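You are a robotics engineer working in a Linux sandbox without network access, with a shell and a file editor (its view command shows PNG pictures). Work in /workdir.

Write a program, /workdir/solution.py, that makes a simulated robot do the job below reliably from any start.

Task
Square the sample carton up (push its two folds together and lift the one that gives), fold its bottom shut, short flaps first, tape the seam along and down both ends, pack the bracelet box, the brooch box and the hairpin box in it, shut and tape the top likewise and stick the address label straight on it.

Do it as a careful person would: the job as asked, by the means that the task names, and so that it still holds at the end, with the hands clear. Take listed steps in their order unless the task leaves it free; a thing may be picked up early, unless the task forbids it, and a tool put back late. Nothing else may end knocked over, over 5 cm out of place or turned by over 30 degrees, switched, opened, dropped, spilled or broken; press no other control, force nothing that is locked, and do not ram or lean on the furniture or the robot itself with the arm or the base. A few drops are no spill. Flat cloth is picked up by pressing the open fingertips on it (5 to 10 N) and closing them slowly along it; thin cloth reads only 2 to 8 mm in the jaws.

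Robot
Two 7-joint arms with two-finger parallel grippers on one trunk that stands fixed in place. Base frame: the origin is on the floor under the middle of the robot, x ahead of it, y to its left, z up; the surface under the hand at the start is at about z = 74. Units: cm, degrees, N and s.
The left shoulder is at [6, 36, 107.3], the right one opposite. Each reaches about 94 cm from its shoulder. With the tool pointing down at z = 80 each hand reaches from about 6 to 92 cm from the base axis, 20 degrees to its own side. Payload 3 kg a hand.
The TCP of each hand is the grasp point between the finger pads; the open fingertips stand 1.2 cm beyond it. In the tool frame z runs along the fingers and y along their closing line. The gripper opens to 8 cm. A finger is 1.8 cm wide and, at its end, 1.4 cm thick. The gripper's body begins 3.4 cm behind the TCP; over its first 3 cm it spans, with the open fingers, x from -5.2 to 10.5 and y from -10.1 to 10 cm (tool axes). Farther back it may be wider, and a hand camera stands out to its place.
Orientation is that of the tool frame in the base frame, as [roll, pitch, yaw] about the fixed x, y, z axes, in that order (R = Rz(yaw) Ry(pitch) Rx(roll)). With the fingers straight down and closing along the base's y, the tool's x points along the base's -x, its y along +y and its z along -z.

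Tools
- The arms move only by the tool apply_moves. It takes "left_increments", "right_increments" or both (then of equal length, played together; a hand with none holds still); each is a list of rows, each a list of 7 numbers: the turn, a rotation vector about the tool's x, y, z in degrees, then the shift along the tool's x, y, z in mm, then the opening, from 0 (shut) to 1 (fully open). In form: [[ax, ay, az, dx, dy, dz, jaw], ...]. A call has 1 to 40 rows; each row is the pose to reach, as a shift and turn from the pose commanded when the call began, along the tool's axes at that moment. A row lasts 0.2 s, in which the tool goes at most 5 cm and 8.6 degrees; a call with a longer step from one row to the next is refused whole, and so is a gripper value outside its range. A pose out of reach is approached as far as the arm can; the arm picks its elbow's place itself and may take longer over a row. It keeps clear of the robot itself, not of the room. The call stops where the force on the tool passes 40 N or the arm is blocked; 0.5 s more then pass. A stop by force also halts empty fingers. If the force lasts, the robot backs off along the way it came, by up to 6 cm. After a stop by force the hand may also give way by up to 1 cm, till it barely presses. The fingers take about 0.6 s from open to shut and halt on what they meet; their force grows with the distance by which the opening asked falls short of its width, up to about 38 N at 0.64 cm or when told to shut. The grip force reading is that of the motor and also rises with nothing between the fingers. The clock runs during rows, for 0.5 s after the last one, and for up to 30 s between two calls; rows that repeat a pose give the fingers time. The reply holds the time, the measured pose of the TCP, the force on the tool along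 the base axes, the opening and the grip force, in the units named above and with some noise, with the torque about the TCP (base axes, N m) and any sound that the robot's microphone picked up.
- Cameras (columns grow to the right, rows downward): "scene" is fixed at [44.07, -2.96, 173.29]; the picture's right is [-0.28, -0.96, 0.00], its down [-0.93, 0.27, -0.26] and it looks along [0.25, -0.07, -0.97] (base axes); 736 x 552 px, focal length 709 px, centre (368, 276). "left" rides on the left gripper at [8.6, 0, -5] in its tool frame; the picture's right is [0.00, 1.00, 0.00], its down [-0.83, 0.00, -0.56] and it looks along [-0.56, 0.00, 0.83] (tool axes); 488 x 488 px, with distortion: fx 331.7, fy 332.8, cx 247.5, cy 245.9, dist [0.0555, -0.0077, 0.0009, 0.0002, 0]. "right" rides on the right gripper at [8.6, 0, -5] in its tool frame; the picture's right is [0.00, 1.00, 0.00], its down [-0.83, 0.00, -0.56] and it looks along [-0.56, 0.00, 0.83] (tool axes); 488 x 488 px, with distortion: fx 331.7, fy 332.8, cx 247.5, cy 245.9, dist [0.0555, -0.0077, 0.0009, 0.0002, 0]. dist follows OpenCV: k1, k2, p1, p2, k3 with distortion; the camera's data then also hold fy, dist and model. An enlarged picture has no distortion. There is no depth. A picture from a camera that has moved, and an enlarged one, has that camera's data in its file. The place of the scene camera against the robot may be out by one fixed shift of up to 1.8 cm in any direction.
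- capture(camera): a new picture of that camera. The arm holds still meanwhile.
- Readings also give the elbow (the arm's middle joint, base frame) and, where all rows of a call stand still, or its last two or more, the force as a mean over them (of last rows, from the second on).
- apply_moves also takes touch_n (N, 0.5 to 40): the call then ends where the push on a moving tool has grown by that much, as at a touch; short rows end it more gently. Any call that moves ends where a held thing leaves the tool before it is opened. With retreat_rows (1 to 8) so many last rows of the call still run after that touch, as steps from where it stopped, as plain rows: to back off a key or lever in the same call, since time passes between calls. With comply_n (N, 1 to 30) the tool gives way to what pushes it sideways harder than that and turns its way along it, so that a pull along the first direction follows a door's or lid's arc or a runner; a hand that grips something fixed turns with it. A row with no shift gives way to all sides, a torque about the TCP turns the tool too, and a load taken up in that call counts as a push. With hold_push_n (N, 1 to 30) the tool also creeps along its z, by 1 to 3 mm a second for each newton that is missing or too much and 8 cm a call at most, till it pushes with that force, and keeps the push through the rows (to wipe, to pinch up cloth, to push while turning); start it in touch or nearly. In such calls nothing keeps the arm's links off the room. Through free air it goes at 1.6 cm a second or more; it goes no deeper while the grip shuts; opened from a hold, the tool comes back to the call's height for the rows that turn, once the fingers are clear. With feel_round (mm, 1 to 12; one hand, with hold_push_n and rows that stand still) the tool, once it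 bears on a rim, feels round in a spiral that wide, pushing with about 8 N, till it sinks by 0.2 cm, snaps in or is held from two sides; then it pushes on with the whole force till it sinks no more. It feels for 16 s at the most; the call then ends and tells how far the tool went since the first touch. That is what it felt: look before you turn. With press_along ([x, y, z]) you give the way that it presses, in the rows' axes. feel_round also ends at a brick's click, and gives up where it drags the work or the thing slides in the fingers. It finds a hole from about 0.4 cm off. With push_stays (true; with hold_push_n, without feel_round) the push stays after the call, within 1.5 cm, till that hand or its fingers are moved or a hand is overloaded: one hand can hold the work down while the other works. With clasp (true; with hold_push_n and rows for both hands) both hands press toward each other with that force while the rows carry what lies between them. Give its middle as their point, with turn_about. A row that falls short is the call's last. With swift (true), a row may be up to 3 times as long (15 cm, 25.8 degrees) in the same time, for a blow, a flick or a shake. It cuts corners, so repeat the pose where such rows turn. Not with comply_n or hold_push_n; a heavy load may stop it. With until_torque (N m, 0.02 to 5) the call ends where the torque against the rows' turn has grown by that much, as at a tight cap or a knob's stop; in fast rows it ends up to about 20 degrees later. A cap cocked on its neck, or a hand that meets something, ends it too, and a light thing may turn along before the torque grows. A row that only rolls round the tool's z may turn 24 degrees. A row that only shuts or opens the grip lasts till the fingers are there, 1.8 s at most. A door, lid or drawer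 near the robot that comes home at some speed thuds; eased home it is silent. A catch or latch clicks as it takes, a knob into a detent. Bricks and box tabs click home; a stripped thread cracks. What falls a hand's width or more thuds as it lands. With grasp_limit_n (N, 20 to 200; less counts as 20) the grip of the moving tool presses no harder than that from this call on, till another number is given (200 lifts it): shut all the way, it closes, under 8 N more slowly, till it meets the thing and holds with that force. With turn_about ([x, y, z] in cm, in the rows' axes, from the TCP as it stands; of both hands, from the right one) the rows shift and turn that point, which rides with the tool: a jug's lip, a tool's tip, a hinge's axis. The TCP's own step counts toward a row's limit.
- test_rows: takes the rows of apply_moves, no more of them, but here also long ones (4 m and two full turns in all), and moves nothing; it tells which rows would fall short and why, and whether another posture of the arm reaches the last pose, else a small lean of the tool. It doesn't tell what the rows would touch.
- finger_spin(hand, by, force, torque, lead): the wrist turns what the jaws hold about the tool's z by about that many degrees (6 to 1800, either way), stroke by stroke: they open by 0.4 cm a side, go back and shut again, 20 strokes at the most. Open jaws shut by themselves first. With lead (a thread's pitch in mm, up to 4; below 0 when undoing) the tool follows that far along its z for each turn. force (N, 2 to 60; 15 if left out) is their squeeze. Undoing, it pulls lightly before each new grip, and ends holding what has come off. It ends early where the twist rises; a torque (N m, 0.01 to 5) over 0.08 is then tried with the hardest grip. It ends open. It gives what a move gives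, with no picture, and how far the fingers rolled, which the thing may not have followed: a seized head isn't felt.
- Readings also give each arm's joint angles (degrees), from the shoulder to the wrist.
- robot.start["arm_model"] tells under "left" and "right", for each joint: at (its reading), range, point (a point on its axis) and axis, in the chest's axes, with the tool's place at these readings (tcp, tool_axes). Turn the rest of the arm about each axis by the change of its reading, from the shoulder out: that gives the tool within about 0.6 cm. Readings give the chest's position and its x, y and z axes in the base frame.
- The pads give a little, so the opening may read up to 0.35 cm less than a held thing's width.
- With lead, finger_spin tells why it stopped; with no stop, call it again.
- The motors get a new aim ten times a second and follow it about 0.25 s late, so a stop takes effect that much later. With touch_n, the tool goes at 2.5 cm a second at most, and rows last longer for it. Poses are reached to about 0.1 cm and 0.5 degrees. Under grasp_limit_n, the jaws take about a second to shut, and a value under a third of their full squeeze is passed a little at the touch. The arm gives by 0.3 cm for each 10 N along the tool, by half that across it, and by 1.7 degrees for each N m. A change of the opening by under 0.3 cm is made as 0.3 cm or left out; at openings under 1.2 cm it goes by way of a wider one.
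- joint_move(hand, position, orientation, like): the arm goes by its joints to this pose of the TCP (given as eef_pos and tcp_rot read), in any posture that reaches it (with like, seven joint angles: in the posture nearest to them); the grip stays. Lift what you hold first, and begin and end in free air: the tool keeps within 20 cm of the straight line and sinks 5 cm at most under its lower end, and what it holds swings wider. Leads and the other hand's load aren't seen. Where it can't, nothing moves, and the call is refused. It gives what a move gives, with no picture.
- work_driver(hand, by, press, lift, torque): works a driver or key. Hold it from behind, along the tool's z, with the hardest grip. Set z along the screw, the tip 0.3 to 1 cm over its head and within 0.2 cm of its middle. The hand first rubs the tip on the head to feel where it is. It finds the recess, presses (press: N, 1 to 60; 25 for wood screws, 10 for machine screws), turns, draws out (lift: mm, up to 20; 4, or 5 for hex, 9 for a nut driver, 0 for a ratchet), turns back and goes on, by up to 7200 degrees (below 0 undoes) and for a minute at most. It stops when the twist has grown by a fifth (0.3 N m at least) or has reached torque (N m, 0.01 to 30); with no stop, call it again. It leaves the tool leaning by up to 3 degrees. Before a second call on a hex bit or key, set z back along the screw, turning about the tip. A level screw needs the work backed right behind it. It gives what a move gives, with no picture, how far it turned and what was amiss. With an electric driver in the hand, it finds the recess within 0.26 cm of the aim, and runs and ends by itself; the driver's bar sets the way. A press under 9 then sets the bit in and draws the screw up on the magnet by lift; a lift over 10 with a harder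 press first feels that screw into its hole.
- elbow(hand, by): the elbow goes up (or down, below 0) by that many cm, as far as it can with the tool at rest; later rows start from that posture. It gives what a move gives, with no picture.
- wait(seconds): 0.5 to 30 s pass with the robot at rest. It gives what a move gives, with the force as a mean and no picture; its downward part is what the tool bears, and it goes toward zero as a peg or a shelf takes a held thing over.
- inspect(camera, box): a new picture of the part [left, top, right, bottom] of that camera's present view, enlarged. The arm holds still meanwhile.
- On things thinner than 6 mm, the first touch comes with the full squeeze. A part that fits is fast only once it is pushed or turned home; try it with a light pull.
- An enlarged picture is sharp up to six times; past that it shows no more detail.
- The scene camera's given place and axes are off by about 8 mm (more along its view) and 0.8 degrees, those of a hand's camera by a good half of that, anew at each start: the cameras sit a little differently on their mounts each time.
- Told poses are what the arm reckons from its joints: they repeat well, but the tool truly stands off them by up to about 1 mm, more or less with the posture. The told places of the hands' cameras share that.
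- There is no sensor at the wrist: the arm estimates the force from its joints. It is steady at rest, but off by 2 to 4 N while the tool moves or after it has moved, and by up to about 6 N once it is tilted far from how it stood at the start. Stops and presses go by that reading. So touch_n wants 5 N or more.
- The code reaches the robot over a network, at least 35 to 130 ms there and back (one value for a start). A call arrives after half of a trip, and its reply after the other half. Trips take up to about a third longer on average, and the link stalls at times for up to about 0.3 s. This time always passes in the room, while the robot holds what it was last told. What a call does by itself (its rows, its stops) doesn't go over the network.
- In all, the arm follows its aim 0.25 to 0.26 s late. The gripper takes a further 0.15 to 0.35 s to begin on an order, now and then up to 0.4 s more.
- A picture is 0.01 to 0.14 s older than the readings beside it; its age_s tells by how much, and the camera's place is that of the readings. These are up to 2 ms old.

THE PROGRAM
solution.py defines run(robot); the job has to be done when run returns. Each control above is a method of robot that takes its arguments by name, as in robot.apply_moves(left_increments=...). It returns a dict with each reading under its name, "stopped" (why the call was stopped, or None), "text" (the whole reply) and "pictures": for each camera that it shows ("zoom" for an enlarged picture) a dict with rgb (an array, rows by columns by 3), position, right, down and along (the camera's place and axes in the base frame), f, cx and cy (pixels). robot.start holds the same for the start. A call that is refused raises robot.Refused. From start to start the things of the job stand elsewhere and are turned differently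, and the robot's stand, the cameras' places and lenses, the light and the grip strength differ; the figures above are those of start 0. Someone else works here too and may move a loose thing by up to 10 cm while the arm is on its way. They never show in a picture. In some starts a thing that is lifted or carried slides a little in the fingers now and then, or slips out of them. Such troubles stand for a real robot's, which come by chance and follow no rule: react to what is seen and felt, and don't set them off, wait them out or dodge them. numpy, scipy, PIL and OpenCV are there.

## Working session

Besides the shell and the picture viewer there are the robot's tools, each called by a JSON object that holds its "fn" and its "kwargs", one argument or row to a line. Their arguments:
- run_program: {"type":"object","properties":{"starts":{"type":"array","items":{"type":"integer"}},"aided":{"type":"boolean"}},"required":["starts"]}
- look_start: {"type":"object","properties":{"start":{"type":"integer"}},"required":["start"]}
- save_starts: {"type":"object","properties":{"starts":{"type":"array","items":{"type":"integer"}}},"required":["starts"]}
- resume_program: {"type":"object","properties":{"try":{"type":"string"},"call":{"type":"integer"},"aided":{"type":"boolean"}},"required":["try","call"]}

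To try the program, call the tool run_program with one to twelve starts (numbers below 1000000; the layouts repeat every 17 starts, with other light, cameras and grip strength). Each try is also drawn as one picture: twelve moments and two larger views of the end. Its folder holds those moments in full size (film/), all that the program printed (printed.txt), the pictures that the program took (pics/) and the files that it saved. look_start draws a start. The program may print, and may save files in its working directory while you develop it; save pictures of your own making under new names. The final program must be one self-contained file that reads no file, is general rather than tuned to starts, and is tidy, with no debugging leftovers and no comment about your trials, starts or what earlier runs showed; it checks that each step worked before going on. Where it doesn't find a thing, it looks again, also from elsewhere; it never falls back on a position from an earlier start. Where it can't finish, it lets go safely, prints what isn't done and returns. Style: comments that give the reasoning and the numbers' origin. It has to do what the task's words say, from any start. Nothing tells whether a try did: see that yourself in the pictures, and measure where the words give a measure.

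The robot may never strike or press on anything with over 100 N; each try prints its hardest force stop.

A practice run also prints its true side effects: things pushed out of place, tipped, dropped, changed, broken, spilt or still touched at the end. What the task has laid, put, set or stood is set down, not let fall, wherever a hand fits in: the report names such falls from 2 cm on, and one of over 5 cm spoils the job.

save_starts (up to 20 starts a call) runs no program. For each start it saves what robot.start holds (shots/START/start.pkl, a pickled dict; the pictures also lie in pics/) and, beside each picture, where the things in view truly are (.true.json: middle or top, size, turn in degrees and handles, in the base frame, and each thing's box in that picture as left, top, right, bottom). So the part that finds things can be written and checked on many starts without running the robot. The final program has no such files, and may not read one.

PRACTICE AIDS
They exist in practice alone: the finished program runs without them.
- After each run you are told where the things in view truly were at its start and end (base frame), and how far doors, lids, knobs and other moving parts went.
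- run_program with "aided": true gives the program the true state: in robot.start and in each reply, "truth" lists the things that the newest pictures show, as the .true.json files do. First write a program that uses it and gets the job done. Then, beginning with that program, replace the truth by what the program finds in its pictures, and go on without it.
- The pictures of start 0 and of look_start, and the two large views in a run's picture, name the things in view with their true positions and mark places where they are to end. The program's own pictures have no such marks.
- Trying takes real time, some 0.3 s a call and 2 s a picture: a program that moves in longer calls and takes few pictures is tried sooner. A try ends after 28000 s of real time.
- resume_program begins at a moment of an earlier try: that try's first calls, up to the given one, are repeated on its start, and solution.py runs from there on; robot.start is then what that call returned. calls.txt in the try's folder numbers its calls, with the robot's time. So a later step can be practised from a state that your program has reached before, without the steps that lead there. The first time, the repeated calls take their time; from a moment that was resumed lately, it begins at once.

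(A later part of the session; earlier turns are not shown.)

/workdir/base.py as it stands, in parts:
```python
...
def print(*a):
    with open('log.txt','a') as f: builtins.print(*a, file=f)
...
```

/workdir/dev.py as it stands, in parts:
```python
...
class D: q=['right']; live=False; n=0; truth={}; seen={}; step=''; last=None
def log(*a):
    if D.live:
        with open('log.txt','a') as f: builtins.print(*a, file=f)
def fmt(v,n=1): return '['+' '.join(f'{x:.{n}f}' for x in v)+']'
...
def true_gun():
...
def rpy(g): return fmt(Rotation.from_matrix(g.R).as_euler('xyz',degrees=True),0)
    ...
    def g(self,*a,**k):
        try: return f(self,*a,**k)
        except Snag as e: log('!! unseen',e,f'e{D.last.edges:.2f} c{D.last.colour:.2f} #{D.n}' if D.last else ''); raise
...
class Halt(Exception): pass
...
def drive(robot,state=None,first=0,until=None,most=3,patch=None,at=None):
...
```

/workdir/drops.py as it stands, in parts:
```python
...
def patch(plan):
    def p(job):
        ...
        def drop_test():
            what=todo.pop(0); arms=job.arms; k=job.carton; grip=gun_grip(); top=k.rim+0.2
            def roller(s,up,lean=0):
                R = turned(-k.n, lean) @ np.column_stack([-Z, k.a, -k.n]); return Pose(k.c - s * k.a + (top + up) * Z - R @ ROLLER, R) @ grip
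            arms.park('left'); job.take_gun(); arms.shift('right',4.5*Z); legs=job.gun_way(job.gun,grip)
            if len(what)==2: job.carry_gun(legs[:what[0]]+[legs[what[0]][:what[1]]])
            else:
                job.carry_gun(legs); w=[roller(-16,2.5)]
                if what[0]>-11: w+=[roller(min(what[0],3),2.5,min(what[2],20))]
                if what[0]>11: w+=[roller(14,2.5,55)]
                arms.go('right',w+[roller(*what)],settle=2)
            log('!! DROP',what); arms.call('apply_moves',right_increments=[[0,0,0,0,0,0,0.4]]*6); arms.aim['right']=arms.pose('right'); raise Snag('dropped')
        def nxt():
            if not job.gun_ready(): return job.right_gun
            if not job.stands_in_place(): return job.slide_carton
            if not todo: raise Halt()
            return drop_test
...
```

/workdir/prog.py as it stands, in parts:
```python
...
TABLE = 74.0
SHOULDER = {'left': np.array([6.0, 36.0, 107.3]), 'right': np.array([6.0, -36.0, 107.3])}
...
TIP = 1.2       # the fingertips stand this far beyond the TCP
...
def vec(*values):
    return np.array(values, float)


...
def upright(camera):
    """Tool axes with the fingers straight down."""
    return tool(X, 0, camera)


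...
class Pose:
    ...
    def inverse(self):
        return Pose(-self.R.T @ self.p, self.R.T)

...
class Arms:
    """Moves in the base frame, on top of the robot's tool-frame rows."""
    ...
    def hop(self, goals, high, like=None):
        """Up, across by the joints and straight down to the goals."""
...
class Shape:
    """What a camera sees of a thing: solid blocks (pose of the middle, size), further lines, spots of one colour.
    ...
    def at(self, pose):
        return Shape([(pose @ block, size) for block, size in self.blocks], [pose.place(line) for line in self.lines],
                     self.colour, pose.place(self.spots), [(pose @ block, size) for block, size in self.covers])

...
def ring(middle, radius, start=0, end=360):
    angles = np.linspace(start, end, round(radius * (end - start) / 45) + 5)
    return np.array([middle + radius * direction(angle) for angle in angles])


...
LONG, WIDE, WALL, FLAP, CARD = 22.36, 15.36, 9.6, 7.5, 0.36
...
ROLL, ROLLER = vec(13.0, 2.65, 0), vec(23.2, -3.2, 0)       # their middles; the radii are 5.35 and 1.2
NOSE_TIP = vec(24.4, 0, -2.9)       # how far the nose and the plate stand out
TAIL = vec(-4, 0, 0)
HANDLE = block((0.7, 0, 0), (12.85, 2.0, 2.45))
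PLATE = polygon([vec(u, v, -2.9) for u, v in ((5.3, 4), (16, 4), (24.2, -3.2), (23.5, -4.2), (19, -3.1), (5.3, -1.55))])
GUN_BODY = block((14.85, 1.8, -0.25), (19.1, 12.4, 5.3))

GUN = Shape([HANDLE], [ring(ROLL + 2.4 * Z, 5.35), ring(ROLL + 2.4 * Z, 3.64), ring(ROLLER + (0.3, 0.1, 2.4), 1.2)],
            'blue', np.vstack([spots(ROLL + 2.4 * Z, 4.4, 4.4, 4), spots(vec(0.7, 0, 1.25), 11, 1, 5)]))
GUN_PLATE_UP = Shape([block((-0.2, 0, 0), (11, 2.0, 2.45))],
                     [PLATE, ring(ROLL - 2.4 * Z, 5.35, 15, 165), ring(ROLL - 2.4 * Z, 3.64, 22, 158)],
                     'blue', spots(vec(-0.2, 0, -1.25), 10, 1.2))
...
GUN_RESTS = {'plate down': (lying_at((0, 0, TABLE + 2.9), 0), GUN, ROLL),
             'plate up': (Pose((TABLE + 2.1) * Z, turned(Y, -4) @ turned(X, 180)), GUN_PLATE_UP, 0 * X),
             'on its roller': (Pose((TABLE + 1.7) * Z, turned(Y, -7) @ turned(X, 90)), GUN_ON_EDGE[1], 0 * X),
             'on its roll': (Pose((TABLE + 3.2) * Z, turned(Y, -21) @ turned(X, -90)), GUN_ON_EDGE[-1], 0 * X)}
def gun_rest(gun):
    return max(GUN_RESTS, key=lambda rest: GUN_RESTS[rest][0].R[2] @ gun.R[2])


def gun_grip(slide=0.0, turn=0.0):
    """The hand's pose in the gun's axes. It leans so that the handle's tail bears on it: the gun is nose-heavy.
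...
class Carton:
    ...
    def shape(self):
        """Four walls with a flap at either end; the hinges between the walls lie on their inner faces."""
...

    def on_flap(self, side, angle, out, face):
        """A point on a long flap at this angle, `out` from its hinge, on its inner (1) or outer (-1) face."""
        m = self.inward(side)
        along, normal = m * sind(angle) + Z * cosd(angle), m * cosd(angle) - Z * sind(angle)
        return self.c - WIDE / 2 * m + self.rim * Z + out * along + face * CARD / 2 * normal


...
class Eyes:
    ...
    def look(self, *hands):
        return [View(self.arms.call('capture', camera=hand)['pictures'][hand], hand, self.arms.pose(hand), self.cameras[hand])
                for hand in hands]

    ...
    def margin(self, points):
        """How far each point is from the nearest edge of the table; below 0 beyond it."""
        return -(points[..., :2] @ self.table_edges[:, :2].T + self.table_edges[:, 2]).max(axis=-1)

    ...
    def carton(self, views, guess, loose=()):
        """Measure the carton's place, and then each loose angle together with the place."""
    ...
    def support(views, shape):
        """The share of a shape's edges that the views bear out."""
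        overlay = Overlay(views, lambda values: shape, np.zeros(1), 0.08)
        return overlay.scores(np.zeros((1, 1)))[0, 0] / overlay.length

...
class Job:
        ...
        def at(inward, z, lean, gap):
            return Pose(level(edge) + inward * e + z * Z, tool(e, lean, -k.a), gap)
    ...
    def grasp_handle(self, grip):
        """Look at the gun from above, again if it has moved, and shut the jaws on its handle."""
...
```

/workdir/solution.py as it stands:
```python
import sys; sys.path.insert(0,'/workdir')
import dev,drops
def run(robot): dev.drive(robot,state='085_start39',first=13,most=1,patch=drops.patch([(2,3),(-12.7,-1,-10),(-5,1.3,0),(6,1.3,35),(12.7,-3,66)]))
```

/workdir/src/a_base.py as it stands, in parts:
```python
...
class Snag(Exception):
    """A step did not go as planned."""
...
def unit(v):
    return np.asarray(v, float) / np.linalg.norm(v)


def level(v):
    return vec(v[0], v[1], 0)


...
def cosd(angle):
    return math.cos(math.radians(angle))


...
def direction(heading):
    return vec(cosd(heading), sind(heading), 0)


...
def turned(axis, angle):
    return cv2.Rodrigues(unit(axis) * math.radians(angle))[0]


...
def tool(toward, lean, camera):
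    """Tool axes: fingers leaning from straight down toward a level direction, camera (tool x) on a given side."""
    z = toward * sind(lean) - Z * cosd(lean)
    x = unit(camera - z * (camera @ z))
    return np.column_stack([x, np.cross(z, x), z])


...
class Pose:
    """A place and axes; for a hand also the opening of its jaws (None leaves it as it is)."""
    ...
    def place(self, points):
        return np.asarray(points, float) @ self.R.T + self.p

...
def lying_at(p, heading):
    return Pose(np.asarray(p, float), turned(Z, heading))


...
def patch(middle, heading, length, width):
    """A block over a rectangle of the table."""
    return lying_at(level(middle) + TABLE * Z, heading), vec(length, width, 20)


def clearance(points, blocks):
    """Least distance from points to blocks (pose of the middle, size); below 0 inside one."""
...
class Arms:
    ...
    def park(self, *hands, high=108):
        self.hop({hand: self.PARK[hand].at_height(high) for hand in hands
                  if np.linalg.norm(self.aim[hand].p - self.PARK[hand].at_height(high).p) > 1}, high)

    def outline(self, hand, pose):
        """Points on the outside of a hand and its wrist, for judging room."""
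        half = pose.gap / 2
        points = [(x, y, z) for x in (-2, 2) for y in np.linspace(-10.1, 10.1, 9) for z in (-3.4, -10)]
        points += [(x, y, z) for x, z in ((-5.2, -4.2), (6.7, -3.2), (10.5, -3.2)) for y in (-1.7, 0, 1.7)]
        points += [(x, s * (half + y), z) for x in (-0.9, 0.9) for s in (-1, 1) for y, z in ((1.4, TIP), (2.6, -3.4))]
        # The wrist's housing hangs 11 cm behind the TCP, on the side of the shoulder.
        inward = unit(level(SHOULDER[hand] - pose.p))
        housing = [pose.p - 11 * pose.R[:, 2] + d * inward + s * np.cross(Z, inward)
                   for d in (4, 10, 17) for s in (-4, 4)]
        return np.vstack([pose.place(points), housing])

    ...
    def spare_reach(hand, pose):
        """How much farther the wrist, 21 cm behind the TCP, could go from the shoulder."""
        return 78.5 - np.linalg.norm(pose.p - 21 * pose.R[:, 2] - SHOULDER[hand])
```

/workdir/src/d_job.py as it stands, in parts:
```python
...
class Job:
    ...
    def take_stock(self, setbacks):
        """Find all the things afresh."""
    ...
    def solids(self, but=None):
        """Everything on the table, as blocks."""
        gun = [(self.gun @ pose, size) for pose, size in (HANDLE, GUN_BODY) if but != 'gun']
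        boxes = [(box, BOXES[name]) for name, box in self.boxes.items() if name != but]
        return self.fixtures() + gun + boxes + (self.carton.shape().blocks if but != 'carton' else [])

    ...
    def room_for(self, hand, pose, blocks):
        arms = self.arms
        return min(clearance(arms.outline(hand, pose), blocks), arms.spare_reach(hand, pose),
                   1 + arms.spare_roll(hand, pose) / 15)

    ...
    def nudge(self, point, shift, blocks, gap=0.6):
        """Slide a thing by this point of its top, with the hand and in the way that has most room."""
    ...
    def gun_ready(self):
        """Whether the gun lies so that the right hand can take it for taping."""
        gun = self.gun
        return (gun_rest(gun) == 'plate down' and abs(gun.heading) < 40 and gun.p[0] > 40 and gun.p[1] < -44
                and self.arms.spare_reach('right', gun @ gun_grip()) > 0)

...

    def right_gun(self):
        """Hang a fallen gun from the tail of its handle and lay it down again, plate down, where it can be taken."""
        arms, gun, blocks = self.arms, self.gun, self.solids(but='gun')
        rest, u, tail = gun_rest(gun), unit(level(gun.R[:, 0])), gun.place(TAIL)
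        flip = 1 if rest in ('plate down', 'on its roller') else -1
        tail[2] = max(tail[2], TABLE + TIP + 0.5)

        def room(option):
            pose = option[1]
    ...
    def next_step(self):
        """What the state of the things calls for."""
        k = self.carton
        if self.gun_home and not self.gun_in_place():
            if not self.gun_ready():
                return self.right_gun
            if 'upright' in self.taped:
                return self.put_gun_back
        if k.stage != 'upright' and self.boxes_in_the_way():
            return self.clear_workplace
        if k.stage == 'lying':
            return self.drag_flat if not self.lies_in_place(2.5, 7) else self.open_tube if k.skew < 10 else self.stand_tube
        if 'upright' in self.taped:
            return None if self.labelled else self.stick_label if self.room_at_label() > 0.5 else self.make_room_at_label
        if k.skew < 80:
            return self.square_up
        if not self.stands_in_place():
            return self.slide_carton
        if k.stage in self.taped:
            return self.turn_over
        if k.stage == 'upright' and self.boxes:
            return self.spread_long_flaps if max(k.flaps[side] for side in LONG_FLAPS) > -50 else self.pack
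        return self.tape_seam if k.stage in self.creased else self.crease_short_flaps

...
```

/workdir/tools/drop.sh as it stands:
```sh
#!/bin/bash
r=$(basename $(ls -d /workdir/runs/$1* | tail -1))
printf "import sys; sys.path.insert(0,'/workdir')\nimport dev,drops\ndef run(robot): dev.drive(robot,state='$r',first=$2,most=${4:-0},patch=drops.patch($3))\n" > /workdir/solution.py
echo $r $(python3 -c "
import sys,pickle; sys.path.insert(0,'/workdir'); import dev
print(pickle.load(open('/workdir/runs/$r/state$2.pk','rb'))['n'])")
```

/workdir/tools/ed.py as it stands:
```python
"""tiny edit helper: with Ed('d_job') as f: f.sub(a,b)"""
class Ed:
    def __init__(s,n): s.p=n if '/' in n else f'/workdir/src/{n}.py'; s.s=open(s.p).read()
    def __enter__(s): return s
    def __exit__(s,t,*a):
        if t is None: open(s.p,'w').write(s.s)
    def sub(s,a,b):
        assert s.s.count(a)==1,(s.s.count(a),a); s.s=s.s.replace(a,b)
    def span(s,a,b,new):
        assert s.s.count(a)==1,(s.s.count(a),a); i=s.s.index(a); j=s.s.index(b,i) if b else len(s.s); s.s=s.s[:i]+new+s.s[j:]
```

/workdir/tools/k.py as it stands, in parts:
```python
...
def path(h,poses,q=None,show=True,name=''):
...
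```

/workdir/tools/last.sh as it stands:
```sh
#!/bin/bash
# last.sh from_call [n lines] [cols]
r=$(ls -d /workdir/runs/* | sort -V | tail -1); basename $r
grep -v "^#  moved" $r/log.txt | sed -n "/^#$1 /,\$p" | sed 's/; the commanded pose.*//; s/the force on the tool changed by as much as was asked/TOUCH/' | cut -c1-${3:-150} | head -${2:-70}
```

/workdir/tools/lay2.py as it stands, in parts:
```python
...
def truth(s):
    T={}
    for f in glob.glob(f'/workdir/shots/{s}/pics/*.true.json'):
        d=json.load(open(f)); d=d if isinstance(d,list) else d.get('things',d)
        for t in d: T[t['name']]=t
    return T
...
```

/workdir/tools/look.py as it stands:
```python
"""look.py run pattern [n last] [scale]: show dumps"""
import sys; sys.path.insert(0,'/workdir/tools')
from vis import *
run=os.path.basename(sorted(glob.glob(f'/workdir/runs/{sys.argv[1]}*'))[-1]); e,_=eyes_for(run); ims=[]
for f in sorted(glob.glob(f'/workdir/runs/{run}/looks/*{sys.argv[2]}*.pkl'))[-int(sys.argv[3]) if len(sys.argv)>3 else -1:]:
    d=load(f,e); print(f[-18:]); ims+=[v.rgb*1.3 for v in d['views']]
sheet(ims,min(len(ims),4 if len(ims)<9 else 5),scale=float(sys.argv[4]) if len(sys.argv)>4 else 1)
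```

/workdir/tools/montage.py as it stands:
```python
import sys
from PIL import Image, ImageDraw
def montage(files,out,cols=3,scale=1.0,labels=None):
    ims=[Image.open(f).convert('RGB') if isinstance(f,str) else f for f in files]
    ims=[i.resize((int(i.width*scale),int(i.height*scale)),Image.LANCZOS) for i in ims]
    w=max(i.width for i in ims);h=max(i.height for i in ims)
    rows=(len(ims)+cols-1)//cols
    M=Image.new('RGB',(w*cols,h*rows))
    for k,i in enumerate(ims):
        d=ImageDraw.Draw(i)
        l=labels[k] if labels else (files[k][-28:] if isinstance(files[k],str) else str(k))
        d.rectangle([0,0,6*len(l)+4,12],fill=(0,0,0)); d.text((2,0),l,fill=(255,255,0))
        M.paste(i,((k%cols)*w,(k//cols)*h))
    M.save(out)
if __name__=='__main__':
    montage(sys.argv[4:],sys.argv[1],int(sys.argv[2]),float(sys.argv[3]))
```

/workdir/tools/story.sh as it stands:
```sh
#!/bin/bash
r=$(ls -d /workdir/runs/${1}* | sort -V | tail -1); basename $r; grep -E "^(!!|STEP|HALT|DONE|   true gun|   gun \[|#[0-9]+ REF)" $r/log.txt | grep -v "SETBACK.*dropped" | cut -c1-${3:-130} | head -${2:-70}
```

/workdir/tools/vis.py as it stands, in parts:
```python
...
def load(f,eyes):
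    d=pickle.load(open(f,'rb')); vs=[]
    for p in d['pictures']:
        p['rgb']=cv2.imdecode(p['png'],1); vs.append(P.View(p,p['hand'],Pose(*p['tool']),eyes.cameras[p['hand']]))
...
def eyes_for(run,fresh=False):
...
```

View /workdir/runs/086_start39/film.png

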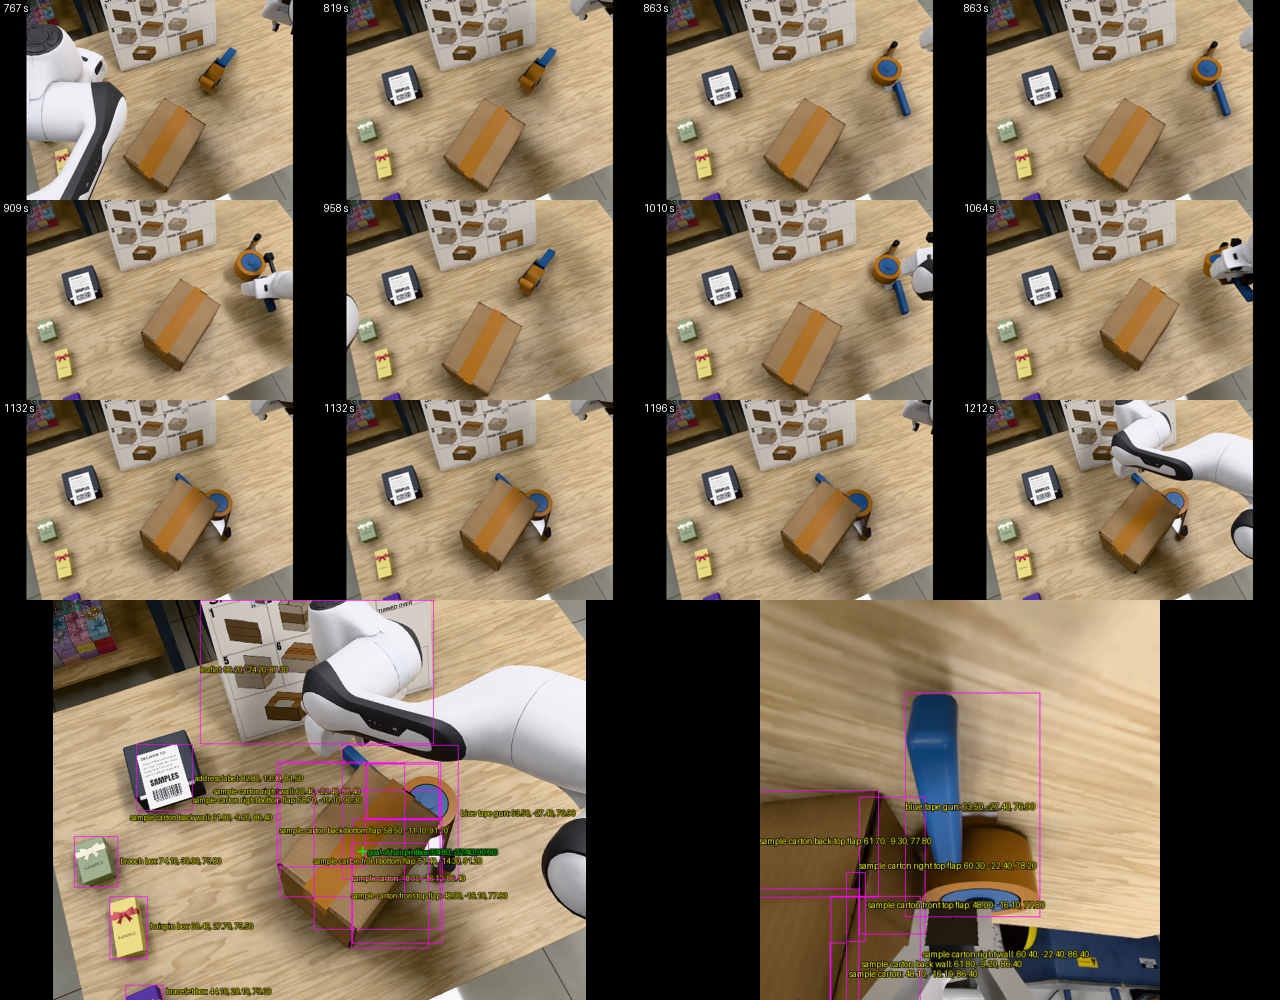

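```bash
cd /workdir && cat > /tmp/p7.py <<'E'
from ed import Ed
with Ed('a_base') as f:
    f.sub("for d in (4, 10, 17) for s in (-4, 4)]","for d in (4, 8, 12, 17) for s in (-5, 0, 5)]")
with Ed('b_things') as f:
    f.sub("TAIL = vec(-4, 0, 0)","TAIL = vec(-3.4, 0, 0)")
    f.sub('''    def on_flap(self''','''    def solids(self):
        """Blocks that a hand has to keep clear of."""
        size = vec(LONG + CARD, WIDE + CARD, self.rim - TABLE)
        body = [(lying_at(self.c + (TABLE + size[2] / 2) * Z, self.heading), size)] if self.skew > 80 else []
        return self.shape().blocks + body

    def on_flap(self''')
with Ed('d_job') as f:
    f.sub("(self.carton.shape().blocks if but != 'carton' else [])","(self.carton.solids() if but != 'carton' else [])")
    f.span("    def right_gun(self):","        arms.park('left')\n        arms.hop({'right': pose + 14",'''    def tail_grip(self, gun):
        """The roomiest way to take a gun by the tail of its handle: room to spare, the camera's side, the hand's pose."""
        u, tail = unit(level(gun.R[:, 0])), gun.place(TAIL)
        tail[2] = max(tail[2], TABLE + TIP + 0.5)
        others, own = self.solids(but='gun'), [(gun @ pose, size) for pose, size in (HANDLE, GUN_BODY)]

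        def room(pose):
            hand = self.arms.outline('right', pose)
            return min(self.room_for('right', pose, others), 2 * clearance(hand, own), 6 * (hand[:, 2].min() - TABLE), 2)
        poses = [(side, Pose(tail, tool(u, lean, side * u), 4.8)) for lean in (10, 0, 20, -10, 30, -25, 40) for side in (-1, 1)]
        return max(((room(pose), side, pose) for side, pose in poses), key=first)

    def gun_room(self, gun):
        """Room round a fallen gun and for the hand that is to lift it."""
        return min(clearance(gun.place(GUN_OUTLINE), self.solids(but='gun')) - 1, self.tail_grip(gun)[0])

    def free_gun(self):
        """Slide a fallen gun by its roll toward the open part of the table."""
        gun, blocks = self.gun, self.solids(but='gun')
        roll = gun.place(ROLL) + (2.4 if gun_rest(gun).startswith('plate') else 5.35) * Z

        def merit(shift):
            passing = min(clearance((gun + t * shift).place(GUN_OUTLINE), blocks) for t in (0.3, 0.6))
            return (self.gun_room(gun + shift) + 2 * min(passing, 0.5) + min(self.eyes.margin(roll + shift) - 12, 0)
                    - 0.15 * np.linalg.norm(level(gun.p + shift) - (58, -55, 0)))
        shift = max((d * direction(heading) for d in (7, 14) for heading in range(0, 360, 20)), key=merit)
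        hand = self.nudge(roll, shift, blocks)
        self.arms.shift(hand, 8 * Z)
        self.gun = gun + shift
        raise Snag('the tape gun had to be drawn clear')

    def right_gun(self):
        """Hang a fallen gun from the tail of its handle and lay it down again, plate down, where it can be taken."""
        arms, gun, blocks = self.arms, self.gun, self.solids(but='gun')
        rest, u = gun_rest(gun), unit(level(gun.R[:, 0]))
        flip = 1 if rest in ('plate down', 'on its roller') else -1
        _, side, pose = self.tail_grip(gun)
''')
    f.sub("""        hand = self.nudge(roll, shift, blocks)
        self.arms.shift(hand, 8 * Z)
        self.gun = gun + shift
        raise Snag('the tape gun had to be drawn clear')
""","""        self.nudge(roll, shift, blocks)
        self.take_stock(1)
""")
    f.sub("                return self.right_gun\n","                return self.right_gun if self.gun_room(self.gun) > 1 else self.free_gun\n")
    f.sub("and self.arms.spare_reach('right', gun @ gun_grip()) > 0)","and self.arms.spare_reach('right', gun @ gun_grip()) > 0)")
with Ed('b_things') as f:
    f.sub("\nGUN = Shape(","GUN_OUTLINE = np.vstack([ring(ROLL, 5.35), PLATE, np.linspace(-5.7 * X, 5 * X, 6)])\n\nGUN = Shape(")
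with Ed('/workdir/drops.py') as f:
    f.sub("return job.right_gun","return job.right_gun if job.gun_room(job.gun)>1 else job.free_gun")
E
PYTHONPATH=tools python3 /tmp/p7.py; tools/drop.sh 086 16 "[(-12.7,-1,-10),(-5,1.3,0),(6,1.3,35),(12.7,-3,66)]" 1
```

```text
086_start39 524
```

{"fn": "resume_program", "kwargs": {
  "try": "086_start39",
  "call": 524,
  "aided": true
}}

```text
start 39: the program ran to its end; ended at 1257 s after 70 calls; force stops 0; side effects: none; picture: runs/087_start39/film.png
truly, at the start (base frame, cm): sample carton middle [62.5, -17.8, 74.2], turned -71.0 degrees; bracelet box middle [71.6, 7.7, 75.6], turned -147.0 degrees; sample carton inside top [58.5, -19.2, 81.8], turned -71.0 degrees; brooch box middle [57.3, 6.3, 75.8], turned -18.0 degrees; hairpin box middle [60.4, 27.7, 75.5], turned -96.0 degrees; address label middle [82.8, 13.3, 81.5], turned -93.0 degrees; sample carton back bottom flap middle [59.3, -34.8, 75.1], turned to 0.0 degrees (shut 90.0, open 0.0); sample carton front bottom flap middle [54.3, -20.7, 74.2], turned to 0.0 degrees (shut 90.0, open 0.0); sample carton left bottom flap middle [53.5, -17.2, 74.8], turned to 0.0 degrees (shut 90.0, open 0.0); sample carton back wall middle [67.4, -32.0, 75.1], turned to 178.0 degrees (shut 90.0, open 0.0); sample carton left wall middle [61.3, -14.5, 74.8], turned to 2.0 degrees (shut 90.0, open 0.0); sample carton back top flap middle [75.6, -29.1, 75.1], turned to 0.0 degrees (shut 90.0, open 0.0); sample carton front top flap middle [70.6, -15.0, 74.2], turned to 0.0 degrees (shut 90.0, open 0.0); sample carton left top flap middle [69.1, -11.8, 74.8], turned to 0.0 degrees (shut 90.0, open 0.0); blue tape gun middle [65.3, -52.8, 76.9],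 turned -8.0 degrees; label feeder middle [85.4, 13.2, 77.7], turned -93.0 degrees
truly, at the end (base frame, cm): sample carton middle [49.2, -17.0, 86.4], turned -57.0 degrees; bracelet box middle [44.1, 28.1, 75.6], turned -90.0 degrees; sample carton inside top [55.7, -12.8, 90.6], turned -57.0 degrees; brooch box middle [74.1, 30.0, 75.8], turned -90.0 degrees; hairpin box middle [60.4, 27.7, 75.5], turned -96.0 degrees; address label middle [82.8, 13.3, 81.5], turned -93.0 degrees; sample carton right wall middle [61.9, -22.5, 86.4], turned to 87.4 degrees (shut 90.0, open 0.0); blue tape gun middle [67.4, -51.0, 76.9], turned -77.0 degrees; sample carton right bottom flap middle [60.0, -19.3, 90.3], turned to 98.3 degrees (shut 90.0, open 0.0); sample carton front bottom flap middle [52.4, -14.9, 91.2], turned to 90.4 degrees (shut 90.0, open 0.0); sample carton back bottom flap middle [59.3, -11.3, 91.2], turned to 90.5 degrees (shut 90.0, open 0.0); sample carton front top flap middle [49.2, -17.0, 77.8], turned to -0.6 degrees (shut 90.0, open 0.0); sample carton back wall middle [62.5, -9.2, 86.4], turned to 92.6 degrees (shut 90.0, open 0.0); sample carton back top flap middle [62.4, -9.3, 77.8], turned to 1.1 degrees (shut 90.0, open 0.0); leaflet middle [96.2, -24.2, 87.3], turned -94.0 degrees; sample carton left bottom flap middle [51.7, -7.0, 90.4], turned to 96.8 degrees (shut 90.0, open 0.0)
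truly, parts that move: sample carton back bottom flap turns from 90 (shut) to 0 (open) degrees: 0 at the start, 0 to 90.5 on the way, 90.5 at the end; sample carton front bottom flap turns from 90 (shut) to 0 (open) degrees: 0 at the start, 0 to 90.4 on the way, 90.4 at the end; sample carton left bottom flap turns from 90 (shut) to 0 (open) degrees: 0 at the start, 0 to 96.9 on the way, 96.8 at the end; sample carton back wall turns from 90 (shut) to 0 (open) degrees: 178 at the start, 92.6 to 178 on the way, 92.6 at the end; sample carton left wall turns from 90 (shut) to 0 (open) degrees: 2 at the start, 2 to 87.4 on the way, 87.4 at the end; sample carton back top flap turns from 90 (shut) to 0 (open) degrees: 0 at the start, 0 to 1.2 on the way, 1.1 at the end; sample carton front top flap turns from 90 (shut) to 0 (open) degrees: 0 at the start, -0.6 to 0 on the way, -0.6 at the end; sample carton left top flap turns from 90 (shut) to 0 (open) degrees: 0 at the start, -1 to 0 on the way, -1 at the end
Setback: there is nothing under the fingertips
Setback: the tape gun is not to be seen
```

```bash
cd /workdir && tools/story.sh 087
```

```text
087_start39
STEP 16 free_gun call 524
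!! SETBACK #529 there is nothing under the fingertips free_gun:1624 nudge:1148
   true gun [73.3 -30.7 76.1] [177 -3 -79] 
   gun [73.3 -31.0] [180 -4 -80] err[0.3 0.0] -0.8 e0.19 c0.65 tilt176 
STEP 17 free_gun call 557
   true gun [67.0 -41.5 76.9] [180 0 -77] 
   gun [66.9 -41.8] [180 -4 -77] err[0.2 0.2] 0.1 e0.22 c0.68 
STEP 18 right_gun call 589
!! unseen the tape gun is not to be seen e0.24 c1.00 #594
!! SETBACK #594 the tape gun is not to be seen right_gun:1635 grasp_handle:1538
HALT 594
```

```bash
cd /workdir && tools/last.sh 525 7 150;  tools/last.sh 558 9 150; python3 tools/look.py 087 0594 1 1; python3 tools/montage.py view/m2.jpg 3 0.6 view/m1.jpg $(ls runs/087_start39/film/* | sed -n '2p;5p;7p;9p;12p')
```

```text
087_start39
#525 j L[45.0 42.0 108.0] F[3 1 -2] w8.0 q[-9 -28 0 145 0 62 -9] el139 
#526 j R[59.4 -30.5 105.2] F[2 -4 -0] w8.0 q[7 -2 -7 126 30 56 -98] el139 
#527 a R[59.4 -30.5 88.5] F[-1 -3 -0] w0.6 
#528 a R[59.4 -30.5 81.2] F[0 -3 -1] w0.6 
#529 a R[59.4 -30.5 79.6] F[-0 -3 -3] w0.6 
!! SETBACK #529 there is nothing under the fingertips free_gun:1624 nudge:1148
#530 a L[45.0 42.0 108.0] F[2 2 -1] w8.0 
087_start39
#558 j L[45.0 42.0 108.0] F[3 1 -1] w8.0 q[-9 -28 0 145 0 62 -9] el139 
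#559 j R[73.0 -44.2 105.2] F[-1 -2 -1] w8.0 q[15 26 -27 89 12 68 86] el133 
#560 a R[73.0 -44.3 88.7] F[0 -3 0] w0.6 
#561 a R[73.0 -44.2 81.4] F[0 -2 -2] w0.6 
#562 a R[73.0 -44.2 81.0] F[0 -2 1] w0.6 in row 6 (right hand): TOUCH
#563 a R[73.0 -44.4 81.0] F[1 -4 4] w0.6 
#564 a R[66.0 -56.3 81.0] F[1 -0 4] w0.6 
#565 a R[66.0 -56.2 85.8] F[1 -4 -1] w0.6 
#566 a L[44.9 42.0 110.0] F[2 2 -1] w8.0 R[65.9 -56.4 110.0] F[2 -2 -3] w0.6 
looks/0594_gun.pkl
```

View /workdir/view/m2.jpg

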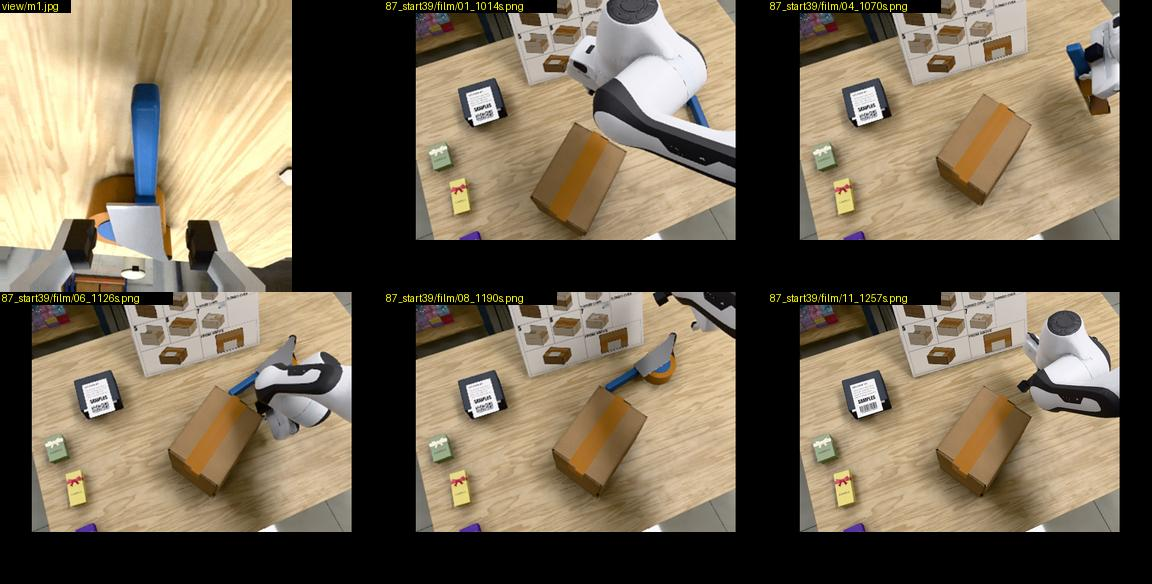

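```bash
cd /workdir && cat > /tmp/p8.py <<'E'
from ed import Ed
with Ed('b_things') as f:
    f.sub("""             'plate up': (Pose((TABLE + 2.1)""","""             'plate up': (Pose((TABLE + 2.9) * Z, turned(X, 180)), GUN_PLATE_UP, 0 * X),
             'plate up, tail down': (Pose((TABLE + 2.1)""")
with Ed('c_eyes') as f:
    f.sub("""        for rest in GUN_RESTS if fallen else [gun_rest(guess) if guess else 'plate down']:
            pose, shape, mark = GUN_RESTS[rest]
""","""        for pose, shape, mark in GUN_RESTS.values():
            if not fallen and pose.R[2] @ (guess.R[2] if guess else Z) < cosd(10):
                continue
""")
E
PYTHONPATH=tools python3 /tmp/p8.py; cat > /tmp/e3.py <<'E'
import sys; sys.path.insert(0,'/workdir/tools')
from vis import *
e,_=eyes_for('082_start39'); ims=[]
for f in sorted(glob.glob('/workdir/runs/087_start39/looks/*_gun.pkl')+glob.glob('/workdir/runs/087_start39/looks/*_stock.pkl')):
    d=load(f,e)
    try: g=e.gun(d['views'],d['guess'],not d['guess']); print(gun_rest(g),fmt(g.p),dev.rpy(g),e.support(d['views'],GUN_RESTS[gun_rest(g)][1].at(g)), fmt(d['true'].p))
    except Snag: print(dev.D.last); g=d['guess']
E
python3 /tmp/e3.py; cat > solution.py <<'E'
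import sys; sys.path.insert(0,'/workdir')
import dev,drops
def run(robot): dev.drive(robot,state='087_start39',first=18,at=589,most=1,patch=drops.patch([(-12.7,-1,-10),(-5,1.3,0),(6,1.3,35),(12.7,-3,66)]))
E
```

```text
plate up, tail down [73.3 -31.0 76.1] [180 -4 -80] 0.4958352492306125 [73.3 -30.7 76.1]
plate up [67.0 -41.6 76.9] [180 0 -78] 0.6205222869689792 [67.0 -41.5 76.9]
Fit(values=array([ 67.62, -45.28, 102.39]), score=np.float64(848.1634281176279), edges=np.float64(0.2362621372073421), colour=np.float64(0.9997782104404155))
```

{"fn": "resume_program", "kwargs": {
  "try": "087_start39",
  "call": 589,
  "aided": true
}}

```text
start 39: the program ran to its end; ended at 1374 s after 69 calls; force stops 0; side effects: sample carton back bottom is still touched; picture: runs/088_start39/film.png
truly, at the start (base frame, cm): sample carton middle [62.5, -17.8, 74.2], turned -71.0 degrees; bracelet box middle [71.6, 7.7, 75.6], turned -147.0 degrees; sample carton inside top [58.5, -19.2, 81.8], turned -71.0 degrees; brooch box middle [57.3, 6.3, 75.8], turned -18.0 degrees; hairpin box middle [60.4, 27.7, 75.5], turned -96.0 degrees; address label middle [82.8, 13.3, 81.5], turned -93.0 degrees; sample carton back bottom flap middle [59.3, -34.8, 75.1], turned to 0.0 degrees (shut 90.0, open 0.0); sample carton front bottom flap middle [54.3, -20.7, 74.2], turned to 0.0 degrees (shut 90.0, open 0.0); sample carton left bottom flap middle [53.5, -17.2, 74.8], turned to 0.0 degrees (shut 90.0, open 0.0); sample carton back wall middle [67.4, -32.0, 75.1], turned to 178.0 degrees (shut 90.0, open 0.0); sample carton left wall middle [61.3, -14.5, 74.8], turned to 2.0 degrees (shut 90.0, open 0.0); sample carton back top flap middle [75.6, -29.1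, 75.1], turned to 0.0 degrees (shut 90.0, open 0.0); sample carton front top flap middle [70.6, -15.0, 74.2], turned to 0.0 degrees (shut 90.0, open 0.0); sample carton left top flap middle [69.1, -11.8, 74.8], turned to 0.0 degrees (shut 90.0, open 0.0); blue tape gun middle [65.3, -52.8, 76.9], turned -8.0 degrees; label feeder middle [85.4, 13.2, 77.7], turned -93.0 degrees
truly, at the end (base frame, cm): sample carton middle [49.5, -16.9, 86.4], turned -57.0 degrees; bracelet box middle [44.1, 28.1, 75.6], turned -90.0 degrees; sample carton inside top [56.0, -12.7, 90.6], turned -57.0 degrees; brooch box middle [74.1, 30.0, 75.8], turned -90.0 degrees; hairpin box middle [60.4, 27.7, 75.5], turned -96.0 degrees; address label middle [82.8, 13.3, 81.5], turned -93.0 degrees; blue tape gun middle [71.1, -46.4, 76.7], turned -86.0 degrees; sample carton right bottom flap middle [60.3, -19.2, 90.3], turned to 98.3 degrees (shut 90.0, open 0.0); leaflet middle [96.2, -24.2, 87.3], turned -94.0 degrees; sample carton back top flap middle [62.6, -9.2, 77.8], turned to 3.5 degrees (shut 90.0, open 0.0); sample carton back wall middle [62.8, -9.1, 86.4], turned to 92.6 degrees (shut 90.0, open 0.0); sample carton front top flap middle [49.3, -16.9, 77.8], turned to -2.7 degrees (shut 90.0, open 0.0); sample carton back bottom flap middle [59.6, -11.2, 91.2], turned to 90.5 degrees (shut 90.0, open 0.0); sample carton front bottom flap middle [52.7, -14.8, 91.2], turned to 90.4 degrees (shut 90.0, open 0.0); sample carton left bottom flap middle [52.0, -6.9, 90.4], turned to 96.8 degrees (shut 90.0, open 0.0); sample carton left top flap middle [50.0, -3.5, 78.2], turned to -1.0 degrees (shut 90.0, open 0.0)
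truly, parts that move: sample carton back bottom flap turns from 90 (shut) to 0 (open) degrees: 0 at the start, 0 to 90.5 on the way, 90.5 at the end; sample carton front bottom flap turns from 90 (shut) to 0 (open) degrees: 0 at the start, 0 to 90.4 on the way, 90.4 at the end; sample carton left bottom flap turns from 90 (shut) to 0 (open) degrees: 0 at the start, 0 to 96.8 on the way, 96.8 at the end; sample carton back wall turns from 90 (shut) to 0 (open) degrees: 178 at the start, 92.6 to 178 on the way, 92.6 at the end; sample carton left wall turns from 90 (shut) to 0 (open) degrees: 2 at the start, 2 to 87.4 on the way, 87.4 at the end; sample carton back top flap turns from 90 (shut) to 0 (open) degrees: 0 at the start, 0 to 3.5 on the way, 3.5 at the end; sample carton front top flap turns from 90 (shut) to 0 (open) degrees: 0 at the start, -2.8 to 0 on the way, -2.7 at the end; sample carton left top flap turns from 90 (shut) to 0 (open) degrees: 0 at the start, -1 to 0 on the way, -1 at the end
Setback: stopped in row 10 (right hand): the held thing left the tool; the commanded pose is now the measured one
Setback: stopped in row 3 (right hand): the arm was blocked (forearm on something outside); the commanded pose is now the measured one
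```

```bash
cd /workdir && tools/story.sh 088
```

```text
088_start39
   true gun [67.0 -41.5 76.9] [180 0 -77] 
   gun [67.0 -41.6] [180 0 -78] err[0.0 0.1] -0.5 e0.21 c0.68 
STEP 18 right_gun call 612
   gun [66.9 -41.6] [180 0 -77] err[0.0 0.1] -0.2 e0.31 c1.00 
!! SETBACK #622 stopped in row 10 (right hand): the held thing left the tool; the commanded pose is now the measured one right_gun
   true gun [70.9 -37.4 76.1] [176 -3 -84] 
   gun [70.8 -37.6] [180 -4 -85] err[0.2 0.2] -1.1 e0.24 c0.67 tilt175 
STEP 19 right_gun call 650
   gun [71.9 -37.2] [180 -4 -86] err[0.2 -0.0] -0.8 e0.66 c1.00 tilt176 
!! SETBACK #658 stopped in row 3 (right hand): the arm was blocked (forearm on something outside); the commanded pose is now the m
HALT 658
```

```bash
cd /workdir && tools/last.sh 613 14 150;  tools/last.sh 651 11 150
```

```text
088_start39
#613 j L[45.0 42.0 108.0] F[2 1 0] w8.0 q[-9 -28 0 145 0 62 -9] el139 
#614 j R[66.2 -38.2 105.2] F[0 -3 1] w8.0 q[6 9 -6 110 -10 59 83] el137 
#615 a R[66.2 -38.2 90.9] F[1 -2 -2] w4.8 
#616 a R[66.2 -38.2 87.9] F[1 -2 0] w4.8 
   gun [66.9 -41.6] [180 0 -77] err[0.0 0.1] -0.2 e0.31 c1.00 
#618 a R[66.1 -38.2 81.4] F[0 -3 -0] w4.8 
#619 a R[66.2 -38.3 78.0] F[1 -2 -1] w4.8 
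#620 a R[66.2 -38.2 76.9] F[1 -4 0] w4.8 
#621 a R[66.2 -38.2 76.8] F[0 -3 0] w2.2/22 
#622 a R[66.2 -38.3 89.3] F[2 -2 -0] w0.0/16 in row 10 (right hand): the held thing left the tool
!! SETBACK #622 stopped in row 10 (right hand): the held thing left the tool
#623 a L[45.0 42.0 108.0] F[2 2 -2] w8.0 
#624 a R[66.2 -38.3 89.2] F[2 -2 -0] w2.0 
#625 a R[66.0 -37.8 93.2] F[0 -3 -0] w2.0 
088_start39
#651 j L[45.0 42.0 108.0] F[2 2 -1] w8.0 q[-9 -27 0 145 0 62 -9] el139 
#652 j R[70.5 -34.2 105.2] F[1 -1 -1] w8.0 q[20 18 -18 98 -5 64 90] el135 
#653 a R[70.5 -34.3 89.9] F[-1 -2 -1] w4.8 
#654 a R[70.5 -34.3 86.8] F[0 -2 -1] w4.8 
   gun [71.9 -37.2] [180 -4 -86] err[0.2 -0.0] -0.8 e0.66 c1.00 tilt176 
#656 a R[71.7 -33.8 80.4] F[-0 -1 -1] w4.8 
#657 a R[72.0 -33.8 77.7] F[-0 -2 -2] w4.8  the right forearm leant on something, up to 29 N
#658 a R[72.4 -33.7 77.8] F[-1 -2 -0] w4.8 in row 3 (right hand): the arm was blocked (forearm on something outside)
!! SETBACK #658 stopped in row 3 (right hand): the arm was blocked (forearm on something outside)
HALT 658
```

View /workdir/runs/088_start39/film.png

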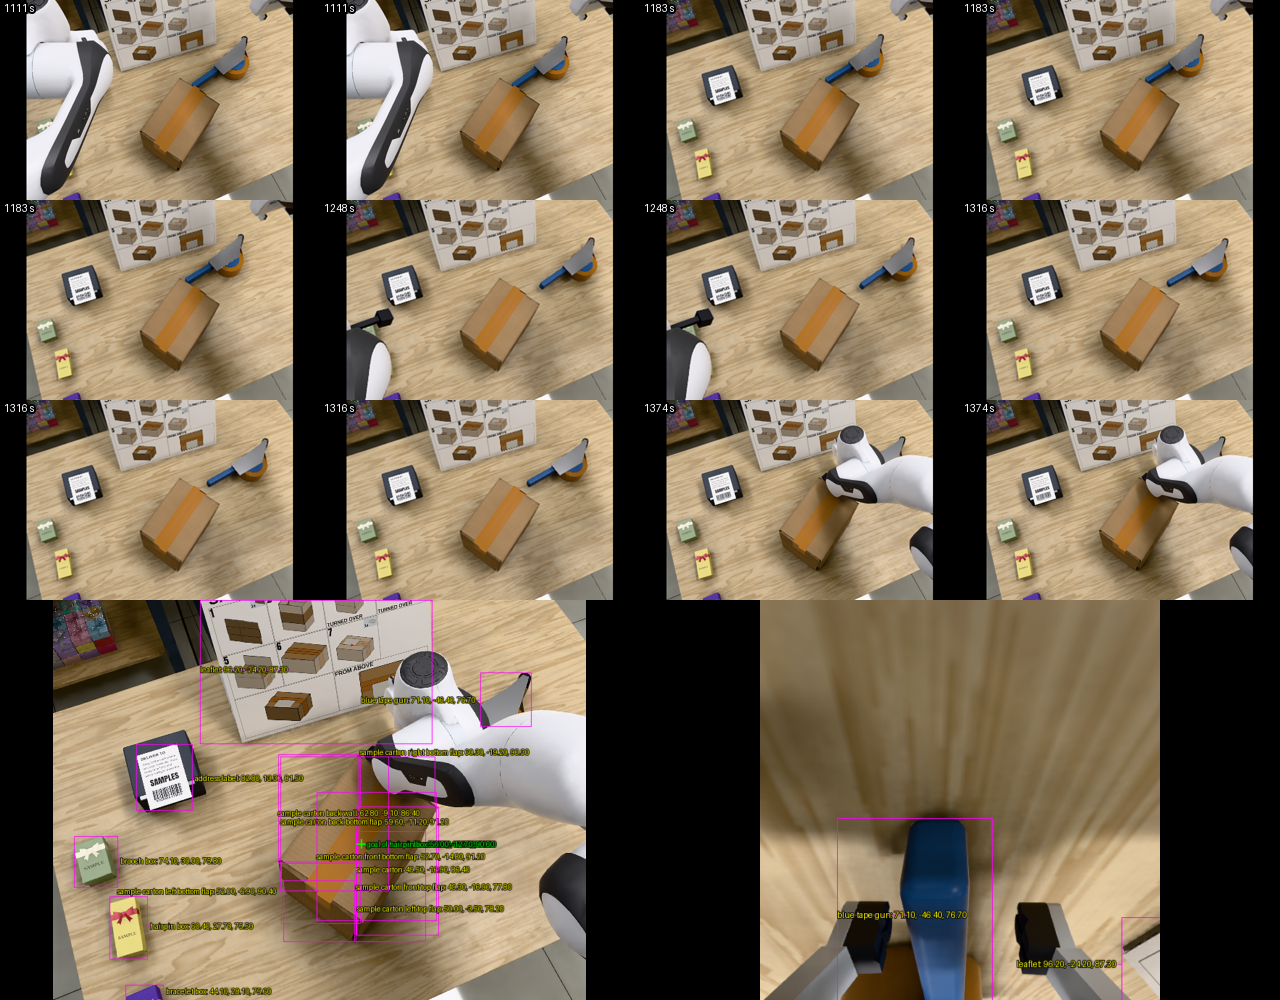

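```bash
cd /workdir && cat > /tmp/p9.py <<'E'
from ed import Ed
with Ed('a_base') as f:
    f.span("        # The wrist's housing hangs","        return np.vstack([pose.place(points), housing])","""        # The wrist's housing begins 11 cm behind the TCP, on the side of the shoulder; the forearm bulges toward the other arm.
        aside = unit(np.cross(pose.R[:, 2], SHOULDER[hand] - pose.p))
        inward, inner = np.cross(aside, pose.R[:, 2]), aside if hand == 'right' else -aside
        housing = [pose.p - back * pose.R[:, 2] + d * inward + s * inner
                   for d in (4, 8, 12, 17) for s, back in ((-5, 11), (0, 11), (5, 11), (9, 14), (13.5, 14))]
""")
E
PYTHONPATH=tools python3 /tmp/p9.py; python3 - <<'E'
import sys; sys.path.insert(0,'/workdir')
import dev
from prog import *
a=Arms.__new__(Arms)
print(a.outline('right',Pose(vec(72,-36,78),upright(-X),4))[-5:], a.outline('left',Pose(vec(72,36,78),upright(-X),4))[-5:])
E
cat > exp.py <<'E'
import dev
from prog import *
from dev import log,fmt,D,Halt
def patch(job):
    def lift():
        arms=job.arms; gun=job.gun; _,side,pose=job.tail_grip(gun)
        arms.park('left'); arms.hop({'right':pose+14*Z},106); job.grasp_handle(gun.inverse()@pose)
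        for i in range(14):
            job.eyes.look('right'); t=D.truth['blue tape gun']; g=dev.true_gun(); p=arms.pose('right')
            log('   tcp in gun',fmt(g.inverse().place(p.p),2),dev.rpy(g),t['tilt'])
            arms.shift('right',2*Z,step=1)
        raise Halt()
    job.next_step=lambda:lift
E
cat > solution.py <<'E'
import sys; sys.path.insert(0,'/workdir')
import dev,exp
def run(robot): dev.drive(robot,state='087_start39',first=18,at=589,most=0,patch=exp.patch)
E
```

```text
[[ 55.  -41.   89. ]
 [ 55.  -36.   89. ]
 [ 55.  -31.   89. ]
 [ 55.  -27.   92. ]
 [ 55.  -22.5  92. ]] [[55.  41.  89. ]
 [55.  36.  89. ]
 [55.  31.  89. ]
 [55.  27.  92. ]
 [55.  22.5 92. ]]
```

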